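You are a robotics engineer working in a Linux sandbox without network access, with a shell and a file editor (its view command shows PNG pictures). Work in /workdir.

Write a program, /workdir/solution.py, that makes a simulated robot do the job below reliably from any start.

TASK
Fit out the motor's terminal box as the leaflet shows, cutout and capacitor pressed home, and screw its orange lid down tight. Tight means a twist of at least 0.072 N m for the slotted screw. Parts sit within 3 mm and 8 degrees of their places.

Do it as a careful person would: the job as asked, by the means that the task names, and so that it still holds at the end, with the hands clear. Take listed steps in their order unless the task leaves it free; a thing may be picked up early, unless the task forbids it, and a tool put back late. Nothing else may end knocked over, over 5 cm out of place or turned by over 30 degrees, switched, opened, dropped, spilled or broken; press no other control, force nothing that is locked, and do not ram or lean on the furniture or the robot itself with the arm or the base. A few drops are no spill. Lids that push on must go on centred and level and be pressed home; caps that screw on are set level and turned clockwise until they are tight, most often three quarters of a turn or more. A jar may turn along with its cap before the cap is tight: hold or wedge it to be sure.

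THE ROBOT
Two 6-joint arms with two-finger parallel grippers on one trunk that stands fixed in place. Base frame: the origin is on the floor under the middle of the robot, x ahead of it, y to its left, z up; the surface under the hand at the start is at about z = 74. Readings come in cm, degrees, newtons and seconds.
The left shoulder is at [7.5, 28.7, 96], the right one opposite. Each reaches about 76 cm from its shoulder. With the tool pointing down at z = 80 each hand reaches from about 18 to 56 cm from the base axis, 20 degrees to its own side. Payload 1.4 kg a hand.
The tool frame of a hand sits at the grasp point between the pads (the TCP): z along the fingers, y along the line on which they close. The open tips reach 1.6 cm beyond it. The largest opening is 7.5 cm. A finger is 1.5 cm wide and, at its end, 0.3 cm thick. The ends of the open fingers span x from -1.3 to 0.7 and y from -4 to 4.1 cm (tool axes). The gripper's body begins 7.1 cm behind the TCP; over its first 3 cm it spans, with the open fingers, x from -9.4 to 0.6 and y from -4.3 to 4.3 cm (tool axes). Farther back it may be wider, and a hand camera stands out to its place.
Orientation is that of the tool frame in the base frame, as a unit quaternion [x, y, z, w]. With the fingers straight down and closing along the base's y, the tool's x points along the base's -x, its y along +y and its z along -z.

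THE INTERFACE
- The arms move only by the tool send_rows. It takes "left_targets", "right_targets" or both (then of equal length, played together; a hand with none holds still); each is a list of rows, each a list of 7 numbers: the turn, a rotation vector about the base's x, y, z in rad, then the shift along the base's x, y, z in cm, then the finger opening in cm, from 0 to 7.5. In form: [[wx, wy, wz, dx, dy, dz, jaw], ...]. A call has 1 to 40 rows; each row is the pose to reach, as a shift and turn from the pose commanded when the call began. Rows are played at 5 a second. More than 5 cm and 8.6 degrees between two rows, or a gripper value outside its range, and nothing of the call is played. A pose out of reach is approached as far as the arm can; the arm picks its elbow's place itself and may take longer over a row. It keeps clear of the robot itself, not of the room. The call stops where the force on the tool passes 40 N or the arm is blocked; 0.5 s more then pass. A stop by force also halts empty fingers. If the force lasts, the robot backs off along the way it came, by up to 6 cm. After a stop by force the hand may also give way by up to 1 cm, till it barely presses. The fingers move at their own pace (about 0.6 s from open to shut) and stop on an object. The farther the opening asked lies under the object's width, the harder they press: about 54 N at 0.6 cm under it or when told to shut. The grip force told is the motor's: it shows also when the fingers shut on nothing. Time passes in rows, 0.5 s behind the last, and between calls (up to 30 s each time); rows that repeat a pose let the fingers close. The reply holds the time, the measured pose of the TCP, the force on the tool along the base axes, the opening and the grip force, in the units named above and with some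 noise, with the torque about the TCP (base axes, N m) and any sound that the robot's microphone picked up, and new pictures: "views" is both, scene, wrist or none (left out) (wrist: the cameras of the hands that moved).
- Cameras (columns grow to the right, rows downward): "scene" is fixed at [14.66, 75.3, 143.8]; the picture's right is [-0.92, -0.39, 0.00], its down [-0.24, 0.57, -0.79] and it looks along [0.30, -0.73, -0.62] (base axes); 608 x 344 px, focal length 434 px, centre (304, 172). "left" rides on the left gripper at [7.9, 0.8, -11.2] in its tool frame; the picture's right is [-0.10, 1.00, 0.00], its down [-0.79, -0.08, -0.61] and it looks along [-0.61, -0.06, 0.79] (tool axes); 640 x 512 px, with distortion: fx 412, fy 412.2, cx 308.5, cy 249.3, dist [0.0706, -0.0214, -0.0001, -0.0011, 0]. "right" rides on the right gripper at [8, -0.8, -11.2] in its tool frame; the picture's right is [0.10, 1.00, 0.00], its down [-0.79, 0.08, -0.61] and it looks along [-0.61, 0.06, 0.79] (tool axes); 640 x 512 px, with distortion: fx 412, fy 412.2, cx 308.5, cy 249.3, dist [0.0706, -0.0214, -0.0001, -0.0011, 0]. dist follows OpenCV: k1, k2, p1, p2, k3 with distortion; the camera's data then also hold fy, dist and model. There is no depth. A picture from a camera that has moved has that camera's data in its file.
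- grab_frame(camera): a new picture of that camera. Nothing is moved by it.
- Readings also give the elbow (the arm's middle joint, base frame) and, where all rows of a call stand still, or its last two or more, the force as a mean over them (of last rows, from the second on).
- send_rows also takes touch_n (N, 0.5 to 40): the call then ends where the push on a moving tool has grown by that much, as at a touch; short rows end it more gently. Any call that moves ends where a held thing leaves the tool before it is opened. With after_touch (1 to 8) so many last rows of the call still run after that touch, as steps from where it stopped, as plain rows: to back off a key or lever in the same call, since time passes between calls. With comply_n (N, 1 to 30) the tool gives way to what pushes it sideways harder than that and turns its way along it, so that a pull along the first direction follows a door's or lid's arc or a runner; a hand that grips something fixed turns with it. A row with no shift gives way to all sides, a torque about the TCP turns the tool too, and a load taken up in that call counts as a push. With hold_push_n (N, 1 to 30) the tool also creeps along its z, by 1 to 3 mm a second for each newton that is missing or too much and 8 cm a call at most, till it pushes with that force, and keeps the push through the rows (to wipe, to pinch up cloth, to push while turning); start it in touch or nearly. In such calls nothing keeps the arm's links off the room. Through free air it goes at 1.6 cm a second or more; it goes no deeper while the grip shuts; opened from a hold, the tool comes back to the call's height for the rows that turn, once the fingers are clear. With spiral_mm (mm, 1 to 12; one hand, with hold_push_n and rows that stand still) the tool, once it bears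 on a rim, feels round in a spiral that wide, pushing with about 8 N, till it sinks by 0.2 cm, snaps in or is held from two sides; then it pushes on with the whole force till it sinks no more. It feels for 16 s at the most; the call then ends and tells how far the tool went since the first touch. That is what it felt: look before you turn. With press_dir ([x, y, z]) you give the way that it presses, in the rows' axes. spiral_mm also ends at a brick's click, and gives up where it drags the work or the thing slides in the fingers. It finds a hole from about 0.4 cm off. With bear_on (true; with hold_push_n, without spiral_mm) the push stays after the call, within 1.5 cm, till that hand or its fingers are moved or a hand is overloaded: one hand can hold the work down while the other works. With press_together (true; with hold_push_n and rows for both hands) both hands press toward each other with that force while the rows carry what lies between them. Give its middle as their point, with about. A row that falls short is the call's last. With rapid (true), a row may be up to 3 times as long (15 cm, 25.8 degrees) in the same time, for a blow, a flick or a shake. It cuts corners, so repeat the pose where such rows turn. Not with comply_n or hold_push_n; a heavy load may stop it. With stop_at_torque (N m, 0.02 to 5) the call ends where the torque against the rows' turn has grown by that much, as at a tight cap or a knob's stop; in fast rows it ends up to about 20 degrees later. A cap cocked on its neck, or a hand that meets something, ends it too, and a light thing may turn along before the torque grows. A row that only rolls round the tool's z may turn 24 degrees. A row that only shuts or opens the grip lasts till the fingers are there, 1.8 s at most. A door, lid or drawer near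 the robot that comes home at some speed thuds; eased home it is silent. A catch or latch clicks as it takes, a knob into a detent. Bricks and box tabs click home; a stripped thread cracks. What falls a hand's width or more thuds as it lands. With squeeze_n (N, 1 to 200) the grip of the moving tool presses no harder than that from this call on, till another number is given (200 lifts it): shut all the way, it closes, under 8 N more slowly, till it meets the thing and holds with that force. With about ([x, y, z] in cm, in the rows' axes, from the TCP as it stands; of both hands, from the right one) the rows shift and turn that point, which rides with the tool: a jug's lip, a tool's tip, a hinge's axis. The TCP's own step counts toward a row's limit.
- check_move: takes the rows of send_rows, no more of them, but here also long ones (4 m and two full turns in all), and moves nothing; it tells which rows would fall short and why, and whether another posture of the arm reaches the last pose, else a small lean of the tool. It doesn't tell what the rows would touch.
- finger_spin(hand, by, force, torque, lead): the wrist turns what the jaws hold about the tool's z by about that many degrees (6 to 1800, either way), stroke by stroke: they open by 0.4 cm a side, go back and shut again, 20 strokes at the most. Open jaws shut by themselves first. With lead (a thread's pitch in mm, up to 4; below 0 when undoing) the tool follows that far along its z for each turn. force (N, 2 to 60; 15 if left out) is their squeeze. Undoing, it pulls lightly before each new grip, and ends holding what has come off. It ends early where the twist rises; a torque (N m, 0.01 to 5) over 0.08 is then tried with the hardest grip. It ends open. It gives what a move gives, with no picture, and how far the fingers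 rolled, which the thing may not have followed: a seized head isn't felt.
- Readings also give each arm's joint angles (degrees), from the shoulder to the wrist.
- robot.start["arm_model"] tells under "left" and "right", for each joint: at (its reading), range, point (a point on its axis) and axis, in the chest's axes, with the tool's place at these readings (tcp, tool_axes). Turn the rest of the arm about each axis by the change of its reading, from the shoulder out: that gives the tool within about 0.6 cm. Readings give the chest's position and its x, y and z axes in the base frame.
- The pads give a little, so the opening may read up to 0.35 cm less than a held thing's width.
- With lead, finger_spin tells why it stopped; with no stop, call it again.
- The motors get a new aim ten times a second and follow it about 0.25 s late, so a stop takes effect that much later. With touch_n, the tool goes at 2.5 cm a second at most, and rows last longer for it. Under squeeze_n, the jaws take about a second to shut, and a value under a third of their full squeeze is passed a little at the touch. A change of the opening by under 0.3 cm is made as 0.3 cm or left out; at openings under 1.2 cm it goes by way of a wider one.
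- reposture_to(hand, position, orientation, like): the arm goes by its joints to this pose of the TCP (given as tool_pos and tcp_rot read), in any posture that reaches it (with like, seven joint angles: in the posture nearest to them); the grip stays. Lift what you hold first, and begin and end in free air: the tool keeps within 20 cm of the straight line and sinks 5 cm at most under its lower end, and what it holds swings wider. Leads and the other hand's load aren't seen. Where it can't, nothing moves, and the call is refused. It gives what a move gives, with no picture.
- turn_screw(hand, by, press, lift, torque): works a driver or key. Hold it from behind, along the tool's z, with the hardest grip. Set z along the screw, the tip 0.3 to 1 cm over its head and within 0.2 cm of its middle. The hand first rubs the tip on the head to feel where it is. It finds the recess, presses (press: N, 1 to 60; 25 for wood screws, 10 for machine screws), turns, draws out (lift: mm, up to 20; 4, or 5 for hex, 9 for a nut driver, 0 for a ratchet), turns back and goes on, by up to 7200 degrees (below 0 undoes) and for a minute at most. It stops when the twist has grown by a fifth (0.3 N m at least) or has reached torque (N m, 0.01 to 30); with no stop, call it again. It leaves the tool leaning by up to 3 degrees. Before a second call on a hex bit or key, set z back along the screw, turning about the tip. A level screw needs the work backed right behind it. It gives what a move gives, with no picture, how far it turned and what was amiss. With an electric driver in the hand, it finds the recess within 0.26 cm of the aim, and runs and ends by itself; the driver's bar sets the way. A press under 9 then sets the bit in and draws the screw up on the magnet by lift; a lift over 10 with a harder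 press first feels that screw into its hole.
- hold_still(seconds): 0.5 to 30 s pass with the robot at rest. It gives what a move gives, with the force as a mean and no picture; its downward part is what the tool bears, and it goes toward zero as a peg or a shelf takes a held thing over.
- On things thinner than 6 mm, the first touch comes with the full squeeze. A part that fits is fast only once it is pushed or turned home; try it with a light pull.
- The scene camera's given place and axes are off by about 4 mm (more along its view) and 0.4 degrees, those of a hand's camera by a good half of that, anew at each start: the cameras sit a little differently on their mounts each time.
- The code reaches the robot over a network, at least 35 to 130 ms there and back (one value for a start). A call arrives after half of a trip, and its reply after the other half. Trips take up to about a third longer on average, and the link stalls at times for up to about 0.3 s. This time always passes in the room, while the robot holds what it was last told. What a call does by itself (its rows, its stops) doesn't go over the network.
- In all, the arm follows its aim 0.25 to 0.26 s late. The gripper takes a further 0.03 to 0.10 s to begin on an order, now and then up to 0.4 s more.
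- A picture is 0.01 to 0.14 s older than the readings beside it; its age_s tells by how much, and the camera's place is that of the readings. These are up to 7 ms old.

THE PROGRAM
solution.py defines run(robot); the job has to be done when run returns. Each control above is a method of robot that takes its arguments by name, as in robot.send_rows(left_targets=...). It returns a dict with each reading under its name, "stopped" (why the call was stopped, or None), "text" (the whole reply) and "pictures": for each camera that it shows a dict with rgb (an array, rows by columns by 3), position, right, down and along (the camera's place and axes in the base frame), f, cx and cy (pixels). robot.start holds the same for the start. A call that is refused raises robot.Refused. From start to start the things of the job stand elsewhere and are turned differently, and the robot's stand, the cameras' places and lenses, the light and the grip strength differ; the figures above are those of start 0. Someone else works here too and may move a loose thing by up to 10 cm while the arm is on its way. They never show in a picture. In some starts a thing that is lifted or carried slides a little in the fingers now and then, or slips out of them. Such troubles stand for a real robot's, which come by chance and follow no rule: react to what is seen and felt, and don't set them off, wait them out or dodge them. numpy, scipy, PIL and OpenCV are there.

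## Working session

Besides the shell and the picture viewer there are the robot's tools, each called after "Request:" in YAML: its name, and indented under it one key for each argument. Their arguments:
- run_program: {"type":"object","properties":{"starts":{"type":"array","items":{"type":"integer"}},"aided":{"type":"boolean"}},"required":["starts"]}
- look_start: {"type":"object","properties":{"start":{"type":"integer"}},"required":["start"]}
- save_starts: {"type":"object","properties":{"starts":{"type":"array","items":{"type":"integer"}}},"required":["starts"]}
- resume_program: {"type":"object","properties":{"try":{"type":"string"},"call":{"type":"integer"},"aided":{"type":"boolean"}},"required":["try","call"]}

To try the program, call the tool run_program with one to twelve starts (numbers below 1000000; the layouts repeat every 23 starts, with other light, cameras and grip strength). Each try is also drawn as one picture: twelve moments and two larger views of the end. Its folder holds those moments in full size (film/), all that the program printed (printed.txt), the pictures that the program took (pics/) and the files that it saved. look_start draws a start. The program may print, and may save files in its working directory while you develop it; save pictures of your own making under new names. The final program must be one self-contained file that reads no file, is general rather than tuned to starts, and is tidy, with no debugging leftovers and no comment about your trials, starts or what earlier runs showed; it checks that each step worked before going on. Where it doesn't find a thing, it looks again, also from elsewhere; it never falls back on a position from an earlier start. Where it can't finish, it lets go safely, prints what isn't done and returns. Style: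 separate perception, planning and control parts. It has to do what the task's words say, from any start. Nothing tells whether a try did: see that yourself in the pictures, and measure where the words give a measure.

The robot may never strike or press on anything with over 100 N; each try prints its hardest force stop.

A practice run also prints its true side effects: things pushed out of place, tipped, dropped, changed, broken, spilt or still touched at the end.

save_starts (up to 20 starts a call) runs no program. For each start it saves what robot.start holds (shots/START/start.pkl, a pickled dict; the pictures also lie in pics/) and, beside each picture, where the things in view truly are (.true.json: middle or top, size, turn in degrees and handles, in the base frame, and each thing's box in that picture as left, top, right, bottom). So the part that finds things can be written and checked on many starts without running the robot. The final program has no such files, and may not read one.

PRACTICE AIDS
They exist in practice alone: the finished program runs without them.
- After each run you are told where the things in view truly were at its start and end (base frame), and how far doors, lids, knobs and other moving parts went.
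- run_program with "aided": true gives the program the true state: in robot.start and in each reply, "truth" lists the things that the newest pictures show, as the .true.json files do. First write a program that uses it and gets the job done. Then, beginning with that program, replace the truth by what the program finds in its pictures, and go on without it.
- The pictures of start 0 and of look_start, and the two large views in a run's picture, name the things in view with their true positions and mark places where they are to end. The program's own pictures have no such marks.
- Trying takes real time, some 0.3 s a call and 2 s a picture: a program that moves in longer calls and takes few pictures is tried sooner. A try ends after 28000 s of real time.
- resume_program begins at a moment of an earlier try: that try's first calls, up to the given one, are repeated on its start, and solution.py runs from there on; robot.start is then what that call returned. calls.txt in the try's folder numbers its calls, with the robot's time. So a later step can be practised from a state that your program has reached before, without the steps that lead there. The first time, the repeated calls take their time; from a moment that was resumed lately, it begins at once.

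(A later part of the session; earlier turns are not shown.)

```bash
cd /workdir && cat src/40_planning.py
```

```text
# ======================================================================================
# Planning: what is in the way, free paths, viewpoints, grasps and regrasps.
# ======================================================================================

FAR, BENCH_SPARE, BENCH_RISE, RAKE_RISE = 4.0, 1.2, 2.5, 1.2
STROKE_OPENING, STROKE_LIFT, FORK = 1.8, 1.5, 0.55
JOINT_REACH = np.array([40.0, 40.0, 35.0, 22.0, 16.0, 10.0])


class Obstacle:
    """A cuboid whose edges along its z may be rounded, as far as to a cylinder."""

    def __init__(self, pose, half, rounding=0.0):
        self.pose, self.half, self.rounding = pose, np.array(half, float), rounding
        self.extent = np.abs(pose[:3, :3]) @ self.half

    def distance(self, points):
        out = np.abs((points - self.pose[:3, 3]) @ self.pose[:3, :3]) - self.half
        section = out[:, :2] + self.rounding
        side = np.linalg.norm(np.maximum(section, 0), axis=1) + np.minimum(section.max(1), 0) - self.rounding
        return np.hypot(np.maximum(side, 0), np.maximum(out[:, 2], 0)) + np.minimum(np.maximum(side, out[:, 2]), 0)


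def bounds(pose, points):
    low, high = np.min(points, 0), np.max(points, 0)
    return Obstacle(pose @ frame(pos=(low + high) / 2), (high - low) / 2)


def part_obstacles(part, pose):
    if part is CAPACITOR:
        return [Obstacle(pose @ frame(rx(90), (0, -0.2, 0)), (1.5, 1.5, 3.1), 1.5)]
    return [bounds(pose, solid) for solid in part.shape.solids] if part is LID else [bounds(pose, part.shape.points)]


def motor_obstacles(box, slack):
    def barrel(y0, y1, radius):
        return Obstacle(box @ frame(rx(90), (0, (y0 + y1) / 2, -8.3)), (radius, radius, (y1 - y0) / 2), radius)

    things = [barrel(-7, 7, 5.7 - slack), barrel(7, 10, 5.0 - slack), barrel(-9.6, -7, 3.6), barrel(-11.8, -9, 0.8)]
    things += [bounds(box, MOTOR_FOOT)] + [bounds(box, s) for s in BOX.solids]
    things += [Obstacle(box @ shift(x, y, -1.2), (0.6, 0.6, 1.2), 0.6) for x, y, _ in HOLES]
    things += [bounds(box, cuboid(-0.9, 0.9, -1.1, 1.1, -0.6, 0) + SOCKET)]
    for side in (-1, 1):
        things += [bounds(box, cuboid(x - 0.25, x + 0.25, side, side * 1.8, 0, 2.1) + CLIPS) for x in (-1.65, 1.65)]
    return things


DECK = bounds(np.eye(4), np.vstack([PLATFORM.points - 0.3, PLATFORM.points + 0.3]))
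STAND = [DECK, Obstacle(shift(-3, 0, 130), (4, 4, 42), 4), Obstacle(shift(5, 0, 60), (9, 9, 27), 9)]
ARM_RADII = np.array([3.9, 3.3, 4.5, 4, 4, 4.5, 5, 5, 4, 4, 4])


def ball_grid(xs, ys, z, radius):
    return [(x, y, z, radius) for x in xs for y in ys]


def hand_balls(name, opening):
    """Spheres (x, y, z, radius) in the tool's frame that stand for the fingers, the gripper and its camera."""
    sections, balls = np.vstack([FINGER, FINGER_ROOT[1:]])[::-1], []
    for z in (1.37, 1.0, 0.55, 0.0, -0.7, -1.5, -2.4, -3.5, -4.8, -6.2):
        back, front, thick = (np.interp(z, sections[:, 0], sections[:, k]) for k in (1, 2, 3))
        count = int(np.ceil((front - back - thick) / max(0.45, 0.9 * thick))) + 1
        xs = np.linspace(back + thick / 2, front - thick / 2, count)
        balls += ball_grid(xs, np.array([-1, 1]) * (opening + thick) / 2, z, thick / 2 * (1 if z > -1 else 1.25))
    balls += ball_grid(np.linspace(-8.3, -0.5, 4), np.linspace(-3.3, 3.3, 4), -8.5, 1.9)
    camera = CAMERA_MOUNT[name][:3, 3] - CAMERA_MOUNT[name][:3, 2]
    balls += [(*camera, 2.4), (-4.4, 0, -12.5, 3.7), (-4.4, 0, -16.6, 4.0)]
    return np.array(balls + ball_grid((0.8, 2.8, 4.8), (camera[1] / 2,), -12.0, 1.1))


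def carried_balls(part, grip):
    axes = [np.linspace(a, b, int((b - a) / 1.6) + 2) for a, b in zip(part.low, part.high)]
    points = np.stack(np.meshgrid(*axes), -1).reshape(-1, 3)
    return np.c_[apply(grip, points), np.full(len(points), 0.1)]


def place_balls(arm, postures, balls):
    """Centres and radii of the hand's spheres and then the arm's, for an array of postures."""
    tool, axes, joints = arm.chain(postures)
    shoulder, elbow, pitch, wrist = (joints[:, k] for k in (1, 2, 3, 4))
    links = [wrist + 6.0 * axes[:, 4], wrist + 3.5 * axes[:, 4]]
    links += [pitch + t * (elbow - pitch) for t in (0, 0.2, 0.4, 0.6, 0.8, 1)]
    links += [shoulder + t * (elbow - shoulder) for t in (0.7, 0.45, 0.2)]
    return np.concatenate([apply(tool, balls[:, :3]), np.stack(links, 1)], 1), np.r_[balls[:, 3], ARM_RADII]


def arm_obstacles(arm, posture, opening):
    """An arm at rest, for the other one to keep away from."""
    tool, _, joints = arm.chain(posture)
    things = [bounds(tool, cuboid(-9.4, 1, -3 - opening / 2, 3 + opening / 2, -20, TIP_Z))]
    things += [bounds(tool, cuboid(0, 11, -3, 3, -14.5, -9.5))]
    for a, b in zip(joints[1:4], joints[2:5]):
        turn = Rotation.align_vectors([b - a], [Z])[0].as_matrix()
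        things.append(Obstacle(frame(turn, (a + b) / 2), (5.5, 5.5, np.linalg.norm(b - a) / 2 + 5), 5.5))
    return things


class Space:
    """The room in which one arm may move, with the tool's poses at which it has missed a part before."""

    def __init__(self, arm, obstacles, floor=TABLE_Z, misses=()):
        self.arm, self.name, self.obstacles, self.floor = arm, arm.name, STAND + list(obstacles), floor
        self.misses = misses

    def distance(self, points, reach):
        """How far points are from the nearest obstacle, where that is less than reach."""
        gap = np.full(len(points), float(reach))
        low, high = points.min(0) - reach, points.max(0) + reach
        for thing in self.obstacles:
            centre = thing.pose[:3, 3]
            if np.all(centre + thing.extent > low) and np.all(centre - thing.extent < high):
                near = np.flatnonzero(np.abs(points[:, 2] - centre[2]) < thing.extent[2] + reach)
                near = near[np.all(np.abs(points[near, :2] - centre[:2]) < thing.extent[:2] + reach, 1)]
                gap[near] = np.minimum(gap[near], thing.distance(points[near]))
        return gap

    def gaps(self, postures, balls):
        """The clearance of each of the hand's spheres, then of the arm's, for each posture."""
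        centres, radii = place_balls(self.arm, postures, balls)
        gap = self.distance(centres.reshape(-1, 3), FAR + 5).reshape(centres.shape[:2])
        gap = np.minimum(gap, centres[..., 2] - self.floor)
        hand = slice(0, len(balls))
        for own in (centres[:, -1:], centres[:, -2:-1], centres[:, -3:-2], self.arm.base - 2 * Z):
            gap[:, hand] = np.minimum(gap[:, hand], np.linalg.norm(centres[:, hand] - own, axis=2) - 5.5)
        return np.minimum(gap - radii, FAR)[:, :-1]

    def clearance(self, postures, balls):
        return self.gaps(np.atleast_2d(postures), balls).min(1)

    def strain(self, postures):
        """A cost that grows towards the joints' limits and a straight elbow; infinite beyond them."""
        room = self.arm.room(postures)
        bend = np.degrees(postures[..., 2] - JOINT_LOW[2])
        cost = (np.maximum(11 - room, 0) / 6) ** 2 + (np.maximum(26 - bend, 0) / 15) ** 2 + (np.maximum(17 - bend, 0) / 7) ** 2
        return np.where(room > 3, cost, np.inf)

    def work_cost(self, tools, opening, touch=0.1, penalty=np.inf):
        """The cost of working at these tool poses. Only the fingertips may come as close as touch; whatever comes
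        too close adds the penalty."""
        postures = self.arm.solve(tools)
        cost = self.strain(postures)
        for miss in self.misses:
            cost += 1.2 * (np.linalg.norm((tools - miss)[:, :3, 3], axis=1) < 3.5) * (angle_between(tools, miss) < 15)
        open_ = np.flatnonzero(np.isfinite(cost))
        if len(open_):
            balls = hand_balls(self.name, opening)
            need = np.r_[np.interp(balls[:, 2], (-7, -2, 0.5), (0.6, 0.3, touch)), np.ones(len(ARM_RADII) - 1)]
            spare = (self.gaps(postures[open_], balls) - need) / (need + 0.3 - touch)
            least = spare.min(1)
            cost[open_] += 1.5 * np.maximum(1 - least, 0) ** 2 + np.where(least > 0, 0, penalty)
        return cost

    def in_view(self, tools, point):
        """Whether the hand's camera has a free line of sight to a point from these tool poses."""
        cameras = (tools @ CAMERA_MOUNT[self.name])[:, None, :3, 3]
        way = cameras + np.linspace(0.2, 0.9, 8)[:, None] * (point - cameras)
        return self.distance(way.reshape(-1, 3), 1).reshape(len(tools), -1).min(1) > 0.3


def resampled(path, step):
    """Postures at even steps along a path, with its two ends."""
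    way = np.r_[0, np.cumsum(np.linalg.norm(np.diff(path, axis=0) * JOINT_REACH, axis=1))]
    at = np.linspace(0, way[-1], int(way[-1] / step) + 2)
    return np.stack([np.interp(at, way, angles) for angles in np.transpose(path)], 1)


def between(a, b):
    return resampled([a, b], 1.5)[1:]


class Route:
    """The search for postures from start to goal that keep a margin, except near these two."""

    def __init__(self, space, start, goal, balls, margin, rng):
        self.space, self.balls, self.margin, self.rng = space, balls, margin, rng
        self.ends = np.array([start, goal])
        self.at_ends = space.clearance(self.ends, balls) - 0.15

    def free_count(self, steps):
        """How many of these postures are free before the first that is not."""
        away = np.linalg.norm((steps[:, None] - self.ends) * JOINT_REACH, axis=2)
        need = np.minimum(self.margin, (self.at_ends + 0.06 * self.margin * away).min(1))
        for begin in range(0, len(steps), 12):
            blocked = self.space.clearance(steps[begin : begin + 12], self.balls) < need[begin : begin + 12]
            if blocked.any():
                return begin + blocked.argmax()
        return len(steps)

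    def grow(self, tree, target):
        """Extends a tree of paths towards a posture; returns the share of the way that it got."""
        path = min(tree, key=lambda p: np.linalg.norm((p[-1] - target) * JOINT_REACH))
        steps = between(path[-1], target)
        count = self.free_count(steps)
        if count:
            tree.append(np.vstack([path, steps if count == len(steps) else steps[: count * 2 // 3 + 1]]))
        return count / len(steps)

    def straightened(self, path):
        """A path with as few detours of any joint as random short cuts leave."""
        for _ in range(80):
            i, j = np.sort(np.clip(self.rng.integers(-5, len(path) + 5, 2), 0, len(path) - 1))
            joints = self.rng.random(6) < self.rng.choice([0.3, 0.7, 1.0])
            if j - i > 2 and joints.any():
                cut = resampled(np.where(joints, np.linspace(path[i], path[j], j - i + 1), path[i : j + 1]), 1.5)
                if self.free_count(cut) == len(cut):
                    path = np.vstack([path[:i], cut, path[j + 1 :]])
        return path

    def find(self, rounds):
        trees = [[end[None]] for end in self.ends]
        if self.grow(trees[0], self.ends[1]) == 1:
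            return self.ends
        low, high = self.space.arm.limits()
        low, high = np.minimum(low + 0.07, self.ends.min(0)), np.maximum(high - 0.07, self.ends.max(0))
        for k in range(rounds):
            own, other, spread = trees[k % 2], trees[1 - k % 2], self.rng.choice([0.15, 0.4, 0.9])
            target = np.clip(self.ends[k % 2] + self.rng.normal(0, spread, 6) - (0, spread, 0, 0, 0, 0), low, high)
            if self.grow(own, target) > 0 and self.grow(other, own[-1][-1]) == 1:
                return resampled(self.straightened(np.vstack([trees[0][-1], trees[1][-1][-2::-1]])), 2.8)
        return None


def way_out(space, posture, balls, later):
    """Postures on a straight way up or back from one that is close to things, to where the later spheres have room."""
    tool, best = space.arm.forward(posture), (space.clearance(posture, later)[0] + 0.1, posture[None])
    for way in (Z, unit(Z - tool[:3, 2]), -tool[:3, 2]) * bool(best[0] < 2.3):
        line = np.vstack([posture, space.arm.solve(frame(pos=np.outer(np.arange(1, 6), way)) @ tool)])
        smooth = (np.abs(np.diff(line, axis=0)).max(1) < 0.25) & (space.arm.room(line[1:]) > 2)
        for last in 1 + np.flatnonzero(np.cumprod(smooth & (np.diff(space.clearance(line, balls)) > -0.1))):
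            best = max(best, (min(space.clearance(line[last], later)[0], 2.5) - 0.03 * last, line[: last + 1]), key=first)
    return best[1]


def plan_path(space, start, goal, balls, rng):
    """Postures that lead to a goal, closely spaced near things so that the arm goes slowly there; or None."""
    for margin, rounds in ((3.0, 120), (1.8, 250), (0.9, 400)):
        path = Route(space, start, goal, balls, margin, rng).find(rounds)
        if path is not None:
            legs = [resampled(path[k : k + 2], 1.2)[1:] for k in range(len(path) - 1)]
            return np.vstack([leg[np.r_[space.clearance(leg, balls)[:-1] < 1.8, True]] for leg in legs])
    return None


Grasps = collections.namedtuple("Grasps", "tool width cost")


@functools.lru_cache(maxsize=None)
def all_grasps(part):
    """All ways to hold a part: the tool's pose in the part's frame, the width and a cost for each."""
    tools, widths, costs = [], [], []
    for rank, (axis, width, centres) in enumerate(part.holds):
        across = unit(np.cross(axis, X if axis[1] else Y))
        for side in (axis, -axis):
            turns = np.array([np.cross(side, across), side, across]).T @ ry(np.arange(0, 360, 5))
            for off_centre, centre in enumerate(centres):
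                for shallow, (x, z) in enumerate(part.pads):
                    tools.append(frame(turns, centre - turns @ (x, 0, z)))
                    widths += [width] * len(turns)
                    costs += [0.3 * rank + 0.4 * shallow + 0.6 * (off_centre > 0)] * len(turns)
    return Grasps(np.vstack(tools), np.array(widths), np.array(costs))


def lean_of(tools):
    return np.degrees(np.arccos(np.clip(-tools[..., 2, 2], -1, 1)))


def lean_cost(tools):
    """Upright tools are preferred, and those whose camera looks down on the work."""
    lean = lean_of(tools)
    sight = np.degrees(np.arccos(np.clip(0.5 * tools[..., 2, 0] - 0.866 * tools[..., 2, 2], -1, 1)))
    return np.where(lean < 66, (lean / 40) ** 2 + (sight / 65) ** 4, np.inf)


class Station:
    """A pose at which a part is taken or left, with the jaws' spare opening, the height to come from, how near
    the fingertips may come to things, and the station at which the part comes to rest once it is let go. At a
    delicate one, the tool should not lean far, and its camera should look down on the part. Beyond some reach,
    the arm is too soft for fine work."""

    def __init__(self, pose, spare, rise, touch=0.1, delicate=False, reach=np.inf):
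        self.pose, self.spare, self.rise, self.touch, self.delicate = pose, spare, rise, touch, delicate
        self.reach, self.settles = reach, self

    def rough_costs(self, space, grasps):
        tools = self.pose @ grasps.tool
        cost = lean_cost(tools) + self.delicate * (0.8 * np.maximum(lean_of(tools) - 44, 0) + 2.5 * (tools[:, 2, 0] < 0))
< truncated lines 289-463 >
...y to a better place on the bench; or None."""
    stops = [on_bench(thing.part, shift(z=0.3) @ s.pose) for s in stops if np.linalg.norm((s.pose - thing.pose)[:2, 3]) > 5]
    widths = np.unique(all_grasps(thing.part).width)
    kinds = [Pinches(thing, *choice) for choice in itertools.product(spaces, widths, (1.6, 2.6))]
    options = [option for kind in kinds for option in kind.best(rng)]
    for anyhow, (cost, way, kind) in itertools.product((False, True), sorted(options, key=first)[:16]):
        (tool,), (grip,), _ = kind.poses(way[None])
        choices = [any_way_up(stop, thing.part, grip, kind.width) for stop in stops] if anyhow else stops
        stop, sink = easiest_stop(choices, kind.space, grip, kind.width), kind.sinks(tool)
        if stop:
            move = Move(kind.space.name, inverse(thing.pose) @ shift(z=sink) @ tool, kind.width, stop, False, cost)
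            move.grip, move.opening, move.askew, move.sink = grip, kind.opening, True, sink
            return move
    return None


class Rakes:
    """Ways to rake a part along the bench: with the flat of the shut fingertips or, as a screw would roll off that,
    with both of them as a fork. Each way is the number of one of the given shifts, the tool's turn (about the
    vertical, down from it and about itself), its height as a share of the greatest, the gap to the part that it
    starts with, and the share of the shift that it makes."""

    steps = (6, 50, 40, 60, 2, 2, 2)

    def __init__(self, thing, space, shifts, efforts):
        self.space, self.shifts, self.efforts = space, np.array(shifts), np.array(efforts)
        self.body, self.centre = apply(thing.pose, thing.part.shape.points) - thing.pose[:3, 3], thing.pose[:3, 3]
        self.top = min(self.centre[2] + self.body[:, 2].max() - TABLE_Z, 3.0)
        self.fork, self.highest = (FORK, 0.25) if thing.part is SCREW else (0.0, self.top - 0.1)
        depths = np.arange(TIP_Z, -2.5, -0.15)
        back, front, thick = (np.interp(-depths, -FINGER[:, 0], FINGER[:, k]) for k in (1, 2, 3))
        self.outline = np.vstack([np.c_[x, side * (thick + self.fork / 2), depths] for x in (back, front) for side in (-1, 1)])
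        self.bounds = (0, -200, 0, -200, 0, 0, 0.4), (len(shifts) - 0.01, 200, 72, 200, 1, 0.8, 1)

    def poses(self, ways):
        """The tool's poses just behind the part, the shifts from there on, and their costs."""
        chosen, (around, lean, roll, height, gap, share) = ways[:, 0].astype(int), ways[:, 1:].T
        tools, ahead = frame(rz(around) @ ry(lean) @ rz(roll) @ DOWN), unit(self.shifts[chosen])
        tools[:, 2, 3] = height * self.highest - apply(tools, finger_shape(self.fork).points)[..., 2].min(1)
        fingers = apply(tools, self.outline)
        lead = np.where(fingers[..., 2] < self.top, np.einsum("npi,ni->np", fingers, ahead), -99)
        touching = lead > lead.max(1, keepdims=True) - 0.4
        contact = np.einsum("npi,np->ni", fingers, touching / touching.sum(1, keepdims=True))
        behind = gap - (ahead @ self.body.T).min(1) + lead.max(1) - np.sum(contact * ahead, 1)
        tools[:, :3, 3] += (self.centre - contact - behind[:, None] * ahead) * (1, 1, 0) + TABLE_Z * Z
        broadside = np.abs(np.sum(unit(tools[:, :2, 1]) * ahead[:, :2], 1))
        shifts = share[:, None] * self.shifts[chosen]
        start, end = (np.linalg.norm((self.centre + way - self.space.arm.base)[:, :2], axis=1) for way in (0 * shifts, shifts))
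        cost = self.efforts[chosen] + contact[:, 2] + 2 * height + 3 * (2 - gap - share) + (lean / 55) ** 2
        cost += (6 * broadside**2 if self.fork else 3 - 3 * broadside) + 1.5 * (np.maximum(end, 58) - np.maximum(start, 58))
        return tools, shifts + gap[:, None] * ahead, cost + self.space.strain(self.space.arm.solve(tools))

    def costs(self, ways, penalty):
        tools, shifts, cost = self.poses(ways)
        for share, height in ((0, RAKE_RISE), (0, 0.3), (0.5, 0.3), (1, 0.3)):
            cost += 1.5 * self.space.work_cost(frame(pos=share * shifts + height * Z) @ tools, self.fork, 0.1, penalty)
        return cost + 6 * ~self.space.in_view(shift(z=RAKE_RISE) @ tools, self.centre + Z / 2)


def grip_chance(thing, place, spaces):
    """For which share of the turns that it may get a part can be gripped squarely at a place."""
    stations = [on_bench(thing.part, thing.part.resting(thing.rest, place, yaw)) for yaw in range(0, 360, 52)]
    return np.mean([any(np.isfinite(s.costs(space, all_grasps(thing.part), True)).any() for space in spaces) for s in stations])


def plan_rake(thing, spaces, clutter, rng, drifts=()):
    """A move that rakes a part towards a free place at which it is easier to grip, and not back against the
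    directions of earlier ones if that can be helped; or None."""
    here, body = thing.pose[:3, 3], apply(thing.pose, carried_balls(thing.part, np.eye(4))[:, :3]) + 0.3 * Z
    room, inland, headroom = spaces[0].distance(body, 2).min(), clutter.inland(here), DECK.distance(here[None] + 8 * Z)[0]
    shifts, efforts = [], []
    for ahead in rz(np.arange(0, 360, 20)) @ X:
        options = []
        for length in range(1, 14):
            if spaces[0].distance(body + length * ahead, 2).min() < min(room, 1.0) - 0.2:
                break
            if DECK.distance(here[None] + length * ahead + 8 * Z)[0] < min(headroom, 3.0) - 0.1:
                break
            if length % 3 == 1 and length > 1 and clutter.inland(here + length * ahead) >= min(inland, thing.part.radius + 4):
                options.append((0.3 * length + 8 * (1 - grip_chance(thing, here + length * ahead, spaces)), length))
        if options and min(options)[0] < 8.5:
            efforts.append(min(options)[0] + sum(8 * max(-ahead @ drift, 0) for drift in drifts))
            shifts.append(min(options)[1] * ahead)
    kinds = [Rakes(thing, space, shifts, efforts) for space in spaces if shifts]
    options = [option for kind in kinds for option in cheapest_ways(kind, rng.uniform(*kind.bounds, (15000, 7)), rng)]
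    if not options:
        return None
    cost, way, kind = min(options, key=first)
    (tool,), (stroke,), _ = kind.poses(way[None])
    move = Move(kind.space.name, inverse(thing.pose) @ tool, 0.0, None, False, cost)
    move.opening, move.stroke = kind.fork, stroke
    return move


def plan_topple(thing, spaces, clutter, rng):
    """A move that tips a standing screw over, by a short stroke at the height of its shank; or None."""
    lying = Thing(SCREW, 0, shift(*thing.pose[:3, 3]))
    move = plan_rake(lying, spaces, clutter, rng)
    if move:
        move.tool, move.stroke = inverse(thing.pose) @ shift(z=1.35) @ lying.pose @ move.tool, 3.5 * unit(move.stroke)
    return move


def easiest_stop(stops, space, grip, width):
    """The station at which a part that is held like this is best set down, upright if possible; or None."""
    grasp = Grasps(inverse(grip)[None], np.array([width]), [0])
    costs = [stop.costs(space, grasp, True)[0] + 3 * (stop.pose[2, 2] < 0.9) for stop in stops]
    return stops[int(np.argmin(costs))] if np.isfinite(costs).any() else None


def any_way_up(stop, part, grip, width):
    """A station near a stop at which an upright tool brings a part down to the bench, however it is held."""
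    tool = frame(rz(heading((stop.pose @ inverse(grip))[:3, 1]) - 90) @ DOWN, stop.pose[:3, 3])
    lowest = apply(tool, np.vstack([apply(grip, part.shape.points), finger_shape(width).points]))[:, 2].min()
    return Station(shift(z=TABLE_Z + 0.2 - lowest) @ tool @ grip, 0.5, stop.rise, -0.2)


def viewpoints(space, target, distances, rng, steepest, judge=None, count=5000, keep=300):
    """Postures from which the hand's camera has a free view of a point, each with a cost; judge may add to
    the costs of the camera's poses."""
    slant, around, spin = steepest * np.sqrt(rng.random(count)), *rng.uniform(0, 360, (2, count))
    camera = rz(around) @ ry(180 - slant) @ rz(spin)
    sight = camera @ unit(Z - 0.27 * Y)
    distance = rng.uniform(*distances, count)
    eyes = target - sight * distance[:, None]
    postures = space.arm.solve(frame(camera, eyes) @ inverse(CAMERA_MOUNT[space.name]))
    cost = space.strain(postures) + (np.degrees(np.arccos(-sight[:, 2])) / steepest) ** 2 + distance / distances[1]
    cost += judge(frame(camera, eyes)) if judge else 0
    keep = np.argsort(cost)[: min(keep, np.isfinite(cost).sum())]
    if not len(keep):
        return postures[:0], cost[:0]
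    postures, cost, eyes = postures[keep], cost[keep], eyes[keep]
    way = target + (eyes - target)[:, None] * np.linspace(0.2, 1, 12)[:, None]
    in_sight = space.distance(way.reshape(-1, 3), 2).reshape(len(eyes), -1).min(1) > 1.2
    good = in_sight & (space.clearance(postures, hand_balls(space.name, FULL_OPENING)) > 2.5)
    return postures[good], cost[good]


def spread_out(postures, cost, count, used=()):
    """Some of the postures, as unlike each other and the used ones as can be had cheaply."""
    chosen = list(used)
    for _ in range(min(count, len(postures))):
        apart = np.linalg.norm(postures[:, None] - np.array(chosen), axis=2).min(1) if chosen else 0
        chosen.append(postures[np.argmax(apart - 0.25 * cost)])
    return chosen[len(used) :]


def tour(postures, start):
    left = list(postures)
    while left:
        start = left.pop(int(np.argmin(np.linalg.norm((np.array(left) - start) * JOINT_REACH, axis=1))))
        yield start


def in_sight(view, camera, points, box):
    """Which points on the bench a camera with this view's lens would show clearly."""
    local, eye = apply(inverse(camera), points), camera[:3, 3]
    distance = np.linalg.norm(local, axis=1)
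    clear = (local[:, 2] > 1) & (distance < 55) & (eye[2] - points[:, 2] > 0.55 * distance)
    clear &= view.sees(view.lens(local), 20)
    into_box = inverse(box)
    clear[clear] = ~PLATFORM.hides(points[clear], eye, -1.5)
    clear[clear] = ~MOTOR.hides(apply(into_box, points[clear]), apply(into_box, [eye])[0], -1.5)
    return clear


def plan_sweep(spaces, lenses, views, points, box, rng, times=2, most=16):
    """Postures for each arm from which, together with the views so far, the points are all seen often enough."""
    wanted = np.full(len(points), times) - sum(in_sight(view, view.pose, points, box).astype(int) for view in views)
    options = []
    for space in spaces:
        postures = np.radians(rng.uniform((-110, -45, 40, 0, -50, -110), (110, 55, 130, 85, 50, 110), (2500, 6)))
        postures = postures[space.strain(postures) < 1]
        postures = postures[space.clearance(postures, hand_balls(space.name, FULL_OPENING)) > 2.5][:350]
        cameras = space.arm.forward(postures) @ CAMERA_MOUNT[space.name]
        options += [(space.name, q, in_sight(lenses[space.name], c, points, box)) for q, c in zip(postures, cameras)]
    chosen = {space.name: [] for space in spaces}
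    for _ in range(most):
        gains = np.array([seen for _, _, seen in options]) @ np.maximum(wanted, 0) ** 2
        if gains.max() < 6:
            break
        name, posture, seen = options.pop(int(gains.argmax()))
        chosen[name].append(posture)
        wanted = wanted - seen
    return chosen


def fingertips(tilt):
    """The pose of a leaning tool whose fingertips rest on the origin, with their pads' lowest part above it."""
    rot = DOWN @ ry(tilt)
    corners = np.array([(x, 0, z) for z, *edges, _ in FINGER[:2] for x in edges]) @ rot.T
    along = np.interp(tilt, (-45, -20, -8, 0, 8, 20, 43), (0.57, 0.4, 0.2, 0, -0.3, -0.5, -0.8))
    pad = rot @ (along, 0, np.interp(tilt, (20, 43), (TIP_Z, 1.2)))
    return frame(rot, (-pad[0], 0, -corners[:, 2].min()))


def plan_press(spaces, top, newtons, opening, yaws):
    """The arm and the tool's pose for pressing on a pose's origin; None if there is none. At a yaw of zero the
    fingers close along the pose's y."""
    tools = top @ np.array([frame(rz(yaw)) @ fingertips(tilt) for yaw in yaws for tilt in range(-40, 31, 5)])
    point, options = top[:3, 3], []
    for space in spaces:
        postures = space.arm.solve(tools)
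        give = space.arm.give(postures, point, newtons)
        cost = lean_cost(tools) + space.strain(postures + give) + 3 * np.linalg.norm(give, axis=1)
        for height in (0.3, 3.0):
            cost += space.work_cost(shift(z=height) @ tools, opening)
        options.append((cost.min(), space.name, tools[cost.argmin()]))
    cost, name, tool = min(options, key=first)
    return (name, tool) if np.isfinite(cost) else None


def plan_strokes(spaces, hole):
    """The arm and the tool's poses for the longest clockwise turn of a screw's head; None if it is too short."""
    yaws, options = np.arange(720, 0, -5), [(10, None)]
    for space in spaces:
        for tilt in range(-70, 46, 5):
            tools = frame(rz(yaws), hole) @ fingertips(tilt)
            cost = sum(space.work_cost(shift(z=z) @ tools[:72], STROKE_OPENING, 0.1) for z in (0.3, STROKE_LIFT))
            smooth = np.abs(np.diff(space.arm.solve(tools), axis=0, prepend=0)).max(1) < 0.3
            runs, count = ndimage.label(np.tile(np.isfinite(cost), 2) & smooth)
            for run in (np.flatnonzero(runs == k + 1)[:40] for k in range(count)):
                merit = 5 * (len(run) - 1) / (1 + 0.02 * cost[run % 72].mean() + 0.1 * (tilt > 0) + 0.03 * max(-45 - tilt, 0))
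                options.append((merit, (space.name, tools[run])))
    return max(options, key=first)[1]


class Doubt:
    """Guesses at how far a held part truly is from where the pictures put it, which is least sure along the line
    of sight. Each touch-down that is stopped makes some of them less likely."""

    def __init__(self, sight, spread, rng, count=4000):
        along = 0.11 * rng.standard_t(3, (count, 1))
        self.errors = spread * (rng.normal(0, 0.04, (count, 3)) + np.where(np.abs(along) < 0.58, along, 0) * sight)
        self.weights = np.full(count, 1 / count)

    def stopped_at(self, offset, ledges):
        truly = offset + self.errors
        aside = np.linalg.norm(truly[:, :2], axis=1)
        chance = 0.004 + 0.08 * ((truly[:, 2] < max(ledges)) & (aside < 0.2))
        for height, (inner, outer) in ledges.items():
            over = (0.15 + ramp(aside - inner, -0.045, 0.045)) * (1 - ramp(aside - outer, 0, 0.1))
            chance += over * np.exp(-0.5 * ((truly[:, 2] - height) / 0.06) ** 2)
        self.weights *= chance
        self.weights /= self.weights.sum()

    def chance_below(self, height, level):
        return self.weights @ (height + self.errors[:, 2] < level)

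    def aim(self, rng):
        """The seeming offset at which the part most likely is right over its seat."""
        tried = self.errors[rng.choice(len(self.errors), 150, p=self.weights)]
        near = np.exp(-np.sum((tried[:, None, :2] - self.errors[:, :2]) ** 2, 2) / (2 * 0.06**2)) * self.weights
        best = near[near.sum(1).argmax()]
        return -best @ self.errors / best.sum()
```

```bash
cd /workdir && cat src/60_job.py && cat dev/full.py && cat dev/short.py
```

```text
# ======================================================================================
# The job.
# ======================================================================================

PARKED = {"left": np.radians([50, -25, 105, 70, 0, 0]), "right": np.radians([-50, -25, 105, 70, 0, 0])}
ABOVE_ALL = TABLE_Z + 22
TIGHT_TORQUE, STROKE_PRESS = 0.12, 0.25


class Workcell:
    """The two arms and all that is known about the bench; moves the arms through free air and looks."""

    def __init__(self, robot):
        self.robot, self.rng = robot, np.random.default_rng(0)
        self.hands = {name: Hand(robot, name) for name in HANDS}
        self.usable, self.out = list(self.hands.values()), list(self.hands.values())
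        self.box, self.clutter, self.scene = None, None, None
        self.loose, self.placed, self.views, self.sightings = [], [], [], {}
        self.load, self.lost, self.impostors, self.lid_slip, self.astray = None, [], [], 0.0, False

    def space(self, hand, without=None, planned=True):
        """The room for a hand, with the other arm parked or, if not planned ahead, where it is."""
        other = next(h for h in self.hands.values() if h is not hand)
        things = arm_obstacles(other.arm, PARKED[other.name] if planned else other.posture, FULL_OPENING)
        if self.box is not None:
            things += motor_obstacles(self.box, self.clutter.slack / 2 if self.clutter else 0)
        if self.clutter is None:
            return Space(hand.arm, things, ABOVE_ALL)
        things += [o for part, seat in self.placed for o in part_obstacles(part, self.box @ seat)]
        things += [o for thing in self.loose if thing is not without for o in part_obstacles(thing.part, thing.pose)]
        return Space(hand.arm, things + [self.clutter], misses=hand.misses)

    def drive(self, hand, posture, jaw=None):
        """Moves straight away from what is near, sets the jaws, and goes on to come straight down to a posture."""
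        if not hand.anchored:
            hand.anchor()
        jaw, space = hand.jaw if jaw is None else jaw, self.space(hand, planned=False)
        carried = [carried_balls(self.load.part, self.load.grip)] if self.load and self.load.hand is hand else []
        now, then = (np.vstack([hand_balls(hand.name, opening), *carried]) for opening in (hand.opening, max(jaw, 0) or hand.opening))
        out, back = way_out(space, hand.posture, now, np.vstack([now, then])), way_out(space, posture, then, then)
        path = plan_path(space, out[-1], back[-1], then, self.rng)
        if path is None:
            raise Trouble(f"no free path for the {hand.name} arm")
        hand.lead = np.zeros(6)
        if len(out) > 1:
            hand.follow([*out[1:], out[-1]])
        if abs(jaw - hand.jaw) > 0.1:
            hand.set_jaw(jaw)
        hand.follow([*path, *back[::-1], posture, posture])

    def park(self, hand):
        if hand in self.out:
            self.drive(hand, PARKED[hand.name])
            self.out.remove(hand)

    def travel(self, hand, posture, jaw=None):
        """Moves a hand to a posture, with the other one out of the way."""
        for other in [h for h in self.out if h is not hand]:
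            self.park(other)
        self.out = [hand]
        self.drive(hand, posture, jaw)

    def visit(self, hand, postures):
        """Takes a picture from each of the postures that can be reached."""
        views = []
        for posture in tour(postures, hand.posture):
            try:
                self.travel(hand, posture, FULL_OPENING)
            except Trouble:
                continue
            views.append(hand.look())
        return views

    def view_box(self, hand, count):
        space, middle = self.space(hand), self.box[:3, 3] - Z
        for distances in ((21, 32), (30, 45)):
            postures, cost = viewpoints(space, middle, distances, self.rng, 55, keep=1500)
            if len(postures) > 10:
                break
        used = [view.read for view, fit in self.sightings.items() if fit and view.hand == hand.name]
        self.views += self.visit(hand, spread_out(postures, cost, count, used))

    def calibrate(self):
        """Fits both arms' models and the box's pose to all pictures so far."""
        for hand in self.hands.values():
            own = [view for view in self.views if view.hand == hand.name]
            if len(own) > 2:
                hand.mount = find_mount(own[-12:])
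        for view in self.views:
            if view not in self.sightings:
                fit = sight_box(self.hands[view.hand].place(view))
                self.sightings[view] = fit and Fit(inverse(view.pose) @ fit.pose, fit.information)
        seen = {view: fit for view, fit in self.sightings.items() if fit}
        if not seen:
            raise Trouble("the terminal box is not where it was seen")
        poses = np.array([view.pose @ fit.pose for view, fit in seen.items()])
        apart = np.linalg.norm(poses[:, None, :3, 3] - poses[:, :3, 3], axis=2) + angle_between(poses[:, None], poses) / 3
        middle = int(apart.sum(1).argmin())
        seen = dict(item for item, near in zip(seen.items(), apart[middle] < 12) if near)
        self.box = frame(rz(heading(poses[middle, :3, 0])), (*poses[middle, :2, 3], RIM_Z))
        rows = [(view.hand, view.read, self.hands[view.hand].mount @ fit.pose, fit) for view, fit in seen.items()]
        arms, self.box, misses = calibrate(rows, self.box)
        for hand in self.hands.values():
            hand.arm = arms[hand.name]
            hand.wood = wood_colour([view for view in self.views if view.hand == hand.name], self.box)
        for view in self.views:
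            self.hands[view.hand].place(view)
        good = [row[0] for row, miss in zip(rows, misses) if miss < 6]
        self.usable = [hand for hand in self.hands.values() if good.count(hand.name) > 1]
        return misses

    def find_box(self):
        """Looks for the box with the scene camera and, if that doesn't show it, with the hands' cameras."""
        self.scene = View(self.robot.grab_frame(camera="scene")["pictures"]["scene"])
        score, pose = max((search_box(v) for v in (self.scene, View(self.robot.start["pictures"]["scene"]))), key=first)
        for bearing in (0, -35, 35, -70, 70):
            for hand in self.hands.values():
                if score > 0.45:
                    self.box = pose
                    return
                self.views += self.visit(hand, [np.radians([bearing, -15, 85, 70, 0, 0])])
                score, pose = search_box(self.views[-1])
        raise Trouble("the terminal box was not found")

    def follow_box(self, seen):
        """Takes over a sighting of the box that differs by more than the calibration's errors: it was pushed."""
        self.astray = False
        if abs(wrap(heading(seen[:3, 0]) - heading(self.box[:3, 0]))) > 1.5 or np.linalg.norm((seen - self.box)[:2, 3]) > 1.1:
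            self.box = frame(rz(heading(seen[:3, 0])), (*seen[:2, 3], RIM_Z))

    def bench_points(self, spacing=4.0, radius=44.0):
        steps = np.arange(-radius, radius + 1, spacing)
        points = np.array([(x, y, 0) for x in steps for y in steps if np.hypot(x, y) < radius])
        points += (*self.box[:2, 3], TABLE_Z)
        reach = np.min([np.linalg.norm(points[:, :2] - base[:2], axis=1) for base in ARM_BASE.values()], 0)
        return points[(reach < 78) & (points[:, 0] > -15)]

    def lenses(self):
        return {view.hand: view for view in self.views if view.opening > FULL_OPENING - 0.5}

    def survey(self):
        for hand in self.hands.values():
            self.park(hand)
        self.find_box()
        for hand in self.hands.values():
            self.view_box(hand, 5)
        self.calibrate()
        spaces = [self.space(hand) for hand in self.usable]
        sweep = plan_sweep(spaces, self.lenses(), self.views, self.bench_points(), self.box, self.rng)
        for hand in sorted(self.usable, key=lambda h: h not in self.out):
            self.views += self.visit(hand, sweep[hand.name])
        self.calibrate()

    def map_bench(self, wanted):
        self.clutter, self.loose = Clutter(self.box), []
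        self.take_stock(self.study(self.views), wanted, [])

    def study(self, views):
        """Enters pictures into the map, and returns the groups of spots that they show."""
        spots = []
        for view in views:
            self.clutter.carve(view)
            spots += find_spots(view, self.box)
        self.clutter.rebuild()
        return group_spots([spot for spot in spots if self.clutter.on_top(spot.place)])

    def take_stock(self, groups, wanted, known, least=0.0):
        """Adds the wanted parts that are found among the groups of spots, other than known things."""
        known = known + [thing for thing in self.impostors if thing.part in wanted]
        found = assign([g for g in groups if not any(thing.shows_as(g[0]) for thing in known)], wanted, self.box)
        found = [thing for thing in found if thing.score > least]
        for thing in found:
            self.clutter.explained[thing] = self.clutter.footprint(thing.part.shape, thing.pose)
        self.clutter.rebuild()
        self.loose += found
        return found

    def look_at(self, place, distance, earlier=(), along=None, steepest=50.0, show=None):
        """A picture of a place from a side unlike those of earlier ones. If possible it is taken along a level
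        direction, either way, and shows some given points past the fingers."""

        def judge(lens, cameras):
            sights = unit(place - cameras[:, :3, 3])
            cost = sum(3 * np.exp(-8 * np.sum((sights - unit(place - view.pose[:3, 3])) ** 2, 1)) for view in earlier)
            if along is not None:
                cost -= 8 * np.minimum(np.abs(sights @ along), 0.9 * np.sin(np.radians(steepest)))
            if show is not None:
                cost += 8 * np.mean(~lens.sees(lens.lens(apply(inverse(cameras), show)), 10), 1)
            return cost

        for distances in ((distance, 1.3 * distance), (1.3 * distance, 2 * distance), (2 * distance, 2 * distance + 20)):
            options = []
            for hand in self.usable:
                own = functools.partial(judge, self.lenses()[hand.name])
                postures, cost = viewpoints(self.space(hand), place, distances, self.rng, steepest, own)
                cost += 0.01 * np.linalg.norm((postures - hand.posture) * JOINT_REACH, axis=1) + 0.4 * (hand not in self.out)
                options += [(cost[k], hand, postures[k]) for k in np.argsort(cost)[:2]]
            for _, hand, posture in sorted(options, key=first):
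                seen = self.visit(hand, [posture])
                if seen:
                    return seen[0]
        raise Trouble(f"no view of {np.round(place[:2])} can be had")

    def touching(self, thing):
        """The other loose parts that lie against one."""
        body, others = apply(thing.pose, thing.part.shape.points), [t for t in self.loose if t is not thing]
        return [t for t in others if min(o.distance(body).min() for o in part_obstacles(t.part, t.pose)) < 0.7]

    def inspect(self, thing):
        """Looks at a loose part from close by till it is clear how it lies; returns whether it is still there."""
        part, views, spots, seen = thing.part, [], [], None
        if thing.on_box():
            return True
        for _ in range(4):
            along = thing.pose[:3, 1] if part is CAPACITOR else None
            views.append(self.look_at(thing.pose[:3, 3], max(17, 3.2 * part.radius), views, along))
            spots += [g[0] for g in self.study([mask_out(views[-1], self.touching(thing))]) if thing.shows_as(g[0])]
            seen = spots and recognise(sorted(spots, key=lambda spot: -spot.clearness), part, self.box)
            end_on = seen and part is SCREW and seen.rest > 0 and len(spots) < 2
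            if seen and not end_on and seen.score > 0.6 and seen.lead > (0.1 if part is CAPACITOR else 0.03):
                break
            if not seen and len(views) > 1:
                break
        if not seen or seen.score < 0.55:
            self.impostors += [thing] if seen else []
            self.lose(thing)
            return False
        thing.rest, thing.pose = seen.rest, seen.pose
        return True

    def lose(self, thing):
        self.loose.remove(thing)
        self.lost.append(thing.pose[:3, 3])
        self.clutter.explained.pop(thing, None)
        self.clutter.rebuild()

    def untangle(self, views, part):
        """Looks for a part that lies against another loose one, which may have been moved there."""
        kinds = [kind for kind in PARTS if kind is not part and any(thing.part is kind for thing in self.loose)]
        self.take_stock(self.study(views), kinds, self.loose, 0.6)
        groups = self.study([mask_out(view, self.loose) for view in views])
        return self.take_stock(groups, [part], [thing for thing in self.loose if thing.part is part])

    def search(self, part):
        """Looks for a part around the place where something was lost, and then all over the bench."""
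        views = []
        while self.lost:
            place = np.array([*self.lost.pop()[:2], TABLE_Z])
            for _ in range(3):
                with contextlib.suppress(Trouble):
                    views.append(self.look_at(place, 28, views))
                if self.take_stock(self.study(views), [part], self.loose):
                    return
            if self.untangle(views, part):
                return
        sweep = plan_sweep([self.space(h) for h in self.usable], self.lenses(), views, self.bench_points(), self.box, self.rng)
        for hand in sorted(self.usable, key=lambda h: h not in self.out):
            views += self.visit(hand, sweep[hand.name])
        if not self.take_stock(self.study(views), [part], self.loose):
            self.untangle(views, part)

    def locate(self, part):
        """A loose part of this kind that has just been seen from close by."""
        for searches in range(5):
            self.impostors = self.impostors if searches % 4 else []
            if searches:
                self.search(part)
            for thing in sorted((t for t in self.loose if t.part is part), key=lambda t: -t.score):
                if self.inspect(thing):
                    return thing
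        raise Missing(f"no {part.name} was found")
import builtins, io
LOG=open('log.txt','w',buffering=1); say=builtins.print
def logprint(*a,**k):
    k.pop('file',None); k.pop('flush',None); say(*a,file=LOG,**k)
from tracer import *
import tracer, harness
for m in (lib,tracer,harness): m.print=logprint
print=logprint
def stamp(): return f'[{S.spy.n} t={S.spy.t:.0f}]'
def near(part,p):
    t=sorted(S.spy.true(KEY[part]),key=lambda t:np.linalg.norm(np.array(t['centre'][:2])-p[:2]))
    return t and (np.round(t[0]['centre'],1).tolist(),t[0]['tilt'],t[0]['yaw'])
after(Hand,'dip',lambda r,h,p,hi,lo:None)
def on_plan(mv,c,th,goals):
    if mv is None: return print(stamp(),'PLAN none',th.part.name,th.pose[:2,3])
    T=th.pose@mv.tool
    if mv.stroke is not None: return print(stamp(),'PLAN RAKE',th.part.name,th.pose[:2,3],mv.hand,f'cost {mv.cost:.1f} slack {c.clutter.slack} lean {lean(T)} stroke',mv.stroke,'tip',apply(T,[TIP_Z*Z])[0],'true',near(th.part,th.pose[:3,3]))
    print(stamp(),'PLAN',th.part.name,th.pose[:2,3],'rest',th.rest,f'score {th.score:.2f}',mv.hand,'final' if mv.final else f'stop {mv.target.pose[:2,3]}',f'lean {lean(T)} cost {mv.cost:.1f}',f'ASKEW tilt {np.degrees(np.arcsin(T[2,1])):.0f} yaw {wrap(heading(T[:3,1])-heading((th.pose@inverse(mv.grip))[:3,1])):.0f} o {mv.opening:.1f}' if mv.askew else '','true',near(th.part,th.pose[:3,3]))
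after(Fitter,'plan',on_plan)
def on_tips(r,v,t,level):
    print('  tips',None if r is None else apply(inverse(v.tool),[r[:3,3]])[0],f'lv{lowest_point(v.tool,v.opening)-TABLE_Z:+.2f}/{level-TABLE_Z:+.2f}'.replace(".",","))
    save_overlay(f'{S.spy.n}_tips',v,[(t.part.shape,t.pose if r is None else r)],t.pose[:3,3],160,3)
after(lib,'find_at_fingertips',on_tips)
after(Fitter,'target',lambda r,c,mv,g:print('  grip change',tw(c.load.grip@inverse(mv.grip))[:3].round(),(c.load.grip-mv.grip)[:3,3],'goal' if r else 'NO GOAL'))
after(Fitter,'centre_capacitor',lambda r,c,s:print(stamp(),'centred'))
after(Fitter,'put_down',lambda r,c,s=None:print(stamp(),'put down',c.loose[-1].pose[:2,3]))
after(Fitter,'press_home',lambda r,c,p,s:print(stamp(),'pressed',r))
after(Workcell,'inspect',lambda r,c,t:r or print(stamp(),'LOST',t.part.name,t.pose[:2,3],near(t.part,t.pose[:3,3])))
after(Workcell,'take_stock',lambda r,c,g,w,*a:print(stamp(),'stock',[(t.part.name[-5:],t.pose[:2,3].round().tolist()) for t in r]))
after(Covering,'set_on',lambda r,A,t:print('  on',tw(inverse(A.site.pose@A.seat)@A.hand.pose@A.load.grip)))
after(Covering,'offset',lambda r,A:print('  lid off',r))
def on_seated(r,v,part,pose,screens):
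    print(stamp(),'seated',None if r is None else tw(inverse(pose)@r),truth(part))
    save_overlay(f'{S.spy.n}_seated',v,[(part.shape,pose if r is None else r)],pose[:3,3],200,2)
after(lib,'find_seated',on_seated)
def on_side(r,v,lid):
    print(stamp(),'lid_on_box',None if r is None else tw(r),truth(LID)); save_overlay(f'{S.spy.n}_side',v,[(LID.shape,lid)]+([(WALLS,lid@inverse(r))] if r is not None else []))
after(lib,'lid_on_box',on_side)
def on_head(r,v,hole,scr):
    print(stamp(),'head',r,truth(SCREW)); save_overlay(f'{S.spy.n}_head',v,[(HEAD,hole@shift(z=r or 0))],hole[:3,3],120,3)
after(lib,'head_height',on_head)
after(Driver,'take_hold',lambda r,d:print(f' {S.spy.n} hold',d.miss(),d.hand.opening,f'{d.site.fit.share:.2f}',end=''))
after(Driver,'stroke',lambda r,d:print(' ->',r,[(t[2],int(t[4])) for t in truth(SCREW)]))
after(lib,'plan_strokes',lambda r,*a:print(stamp(),'STROKES',r and (r[0],5*len(r[1]),lean(r[1][0]))))
after(Hand,'look',lambda v,h:setattr(v,'call',S.spy.n))
REC=open('records.pkl','wb')
def record(name):
    f=getattr(lib,name)
    def g(*a):
        b=io.BytesIO(); Light(b).dump((a,S.spy.truth)); pickle.dump((name,S.spy.n,b.getvalue()),REC); REC.flush()
        return f(*a)
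    setattr(lib,name,g)
for _n in ('find_at_fingertips','lid_on_box','find_seated','head_height','find_again','fit_held'): record(_n)
TROUBLES=[]
_init=Trouble.__init__
def tinit(s,*a):
    _init(s,*a); print(stamp(),'TROUBLE',*a); TROUBLES.append(f'{S.spy.n}:{str(a[0])[:44]}')
    if hasattr(S,'view'): cv2.imwrite(f'{S.spy.n}_trouble.jpg',S.view.rgb[...,::-1])
Trouble.__init__=tinit
def checkpoint(c,spy,name):
    c.truth=[t for t in [*getattr(c,'truth',[]),*spy.all.values()] if name=='survey' or 'motor' in t['name']]
    if name!='survey': c.views=list(c.lenses().values()); c.sightings={}
    dump(c,spy,name)
def run(robot,stop=99):
    try:
        spy,c=revive(robot); out=[]; t0=time.process_time()
        for k,(name,step,needed) in enumerate(c.steps()):
            if k<c.done or k>=stop: continue
            print(stamp(),'=====',name)
            try: step(); out.append(f'{k}:{spy.t:.0f}')
            except Trouble as e:
                out.append(f'FAIL {name}: {e}'); c.withdraw()
                if needed: break
            c.done=k+1; checkpoint(c,spy,'survey' if k==0 else f's{k}')
        c.withdraw()
    except Exception: say(traceback.format_exc(limit=-3))
    say(' '.join(out),f'cpu {time.process_time()-t0:.0f}'); say(len(TROUBLES),TROUBLES[:8]); spy.save()
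from full import *
def few(self, degrees):
    self.site.sight(); self.commands = self.site.pose @ self.tools
    for _ in range(4): self.stroke()
    return True
Driver.tighten=few
_hh=lib.head_height
lib.head_height=lambda *a:(_hh(*a),0.0)[1]
Spy.cap=2700
```

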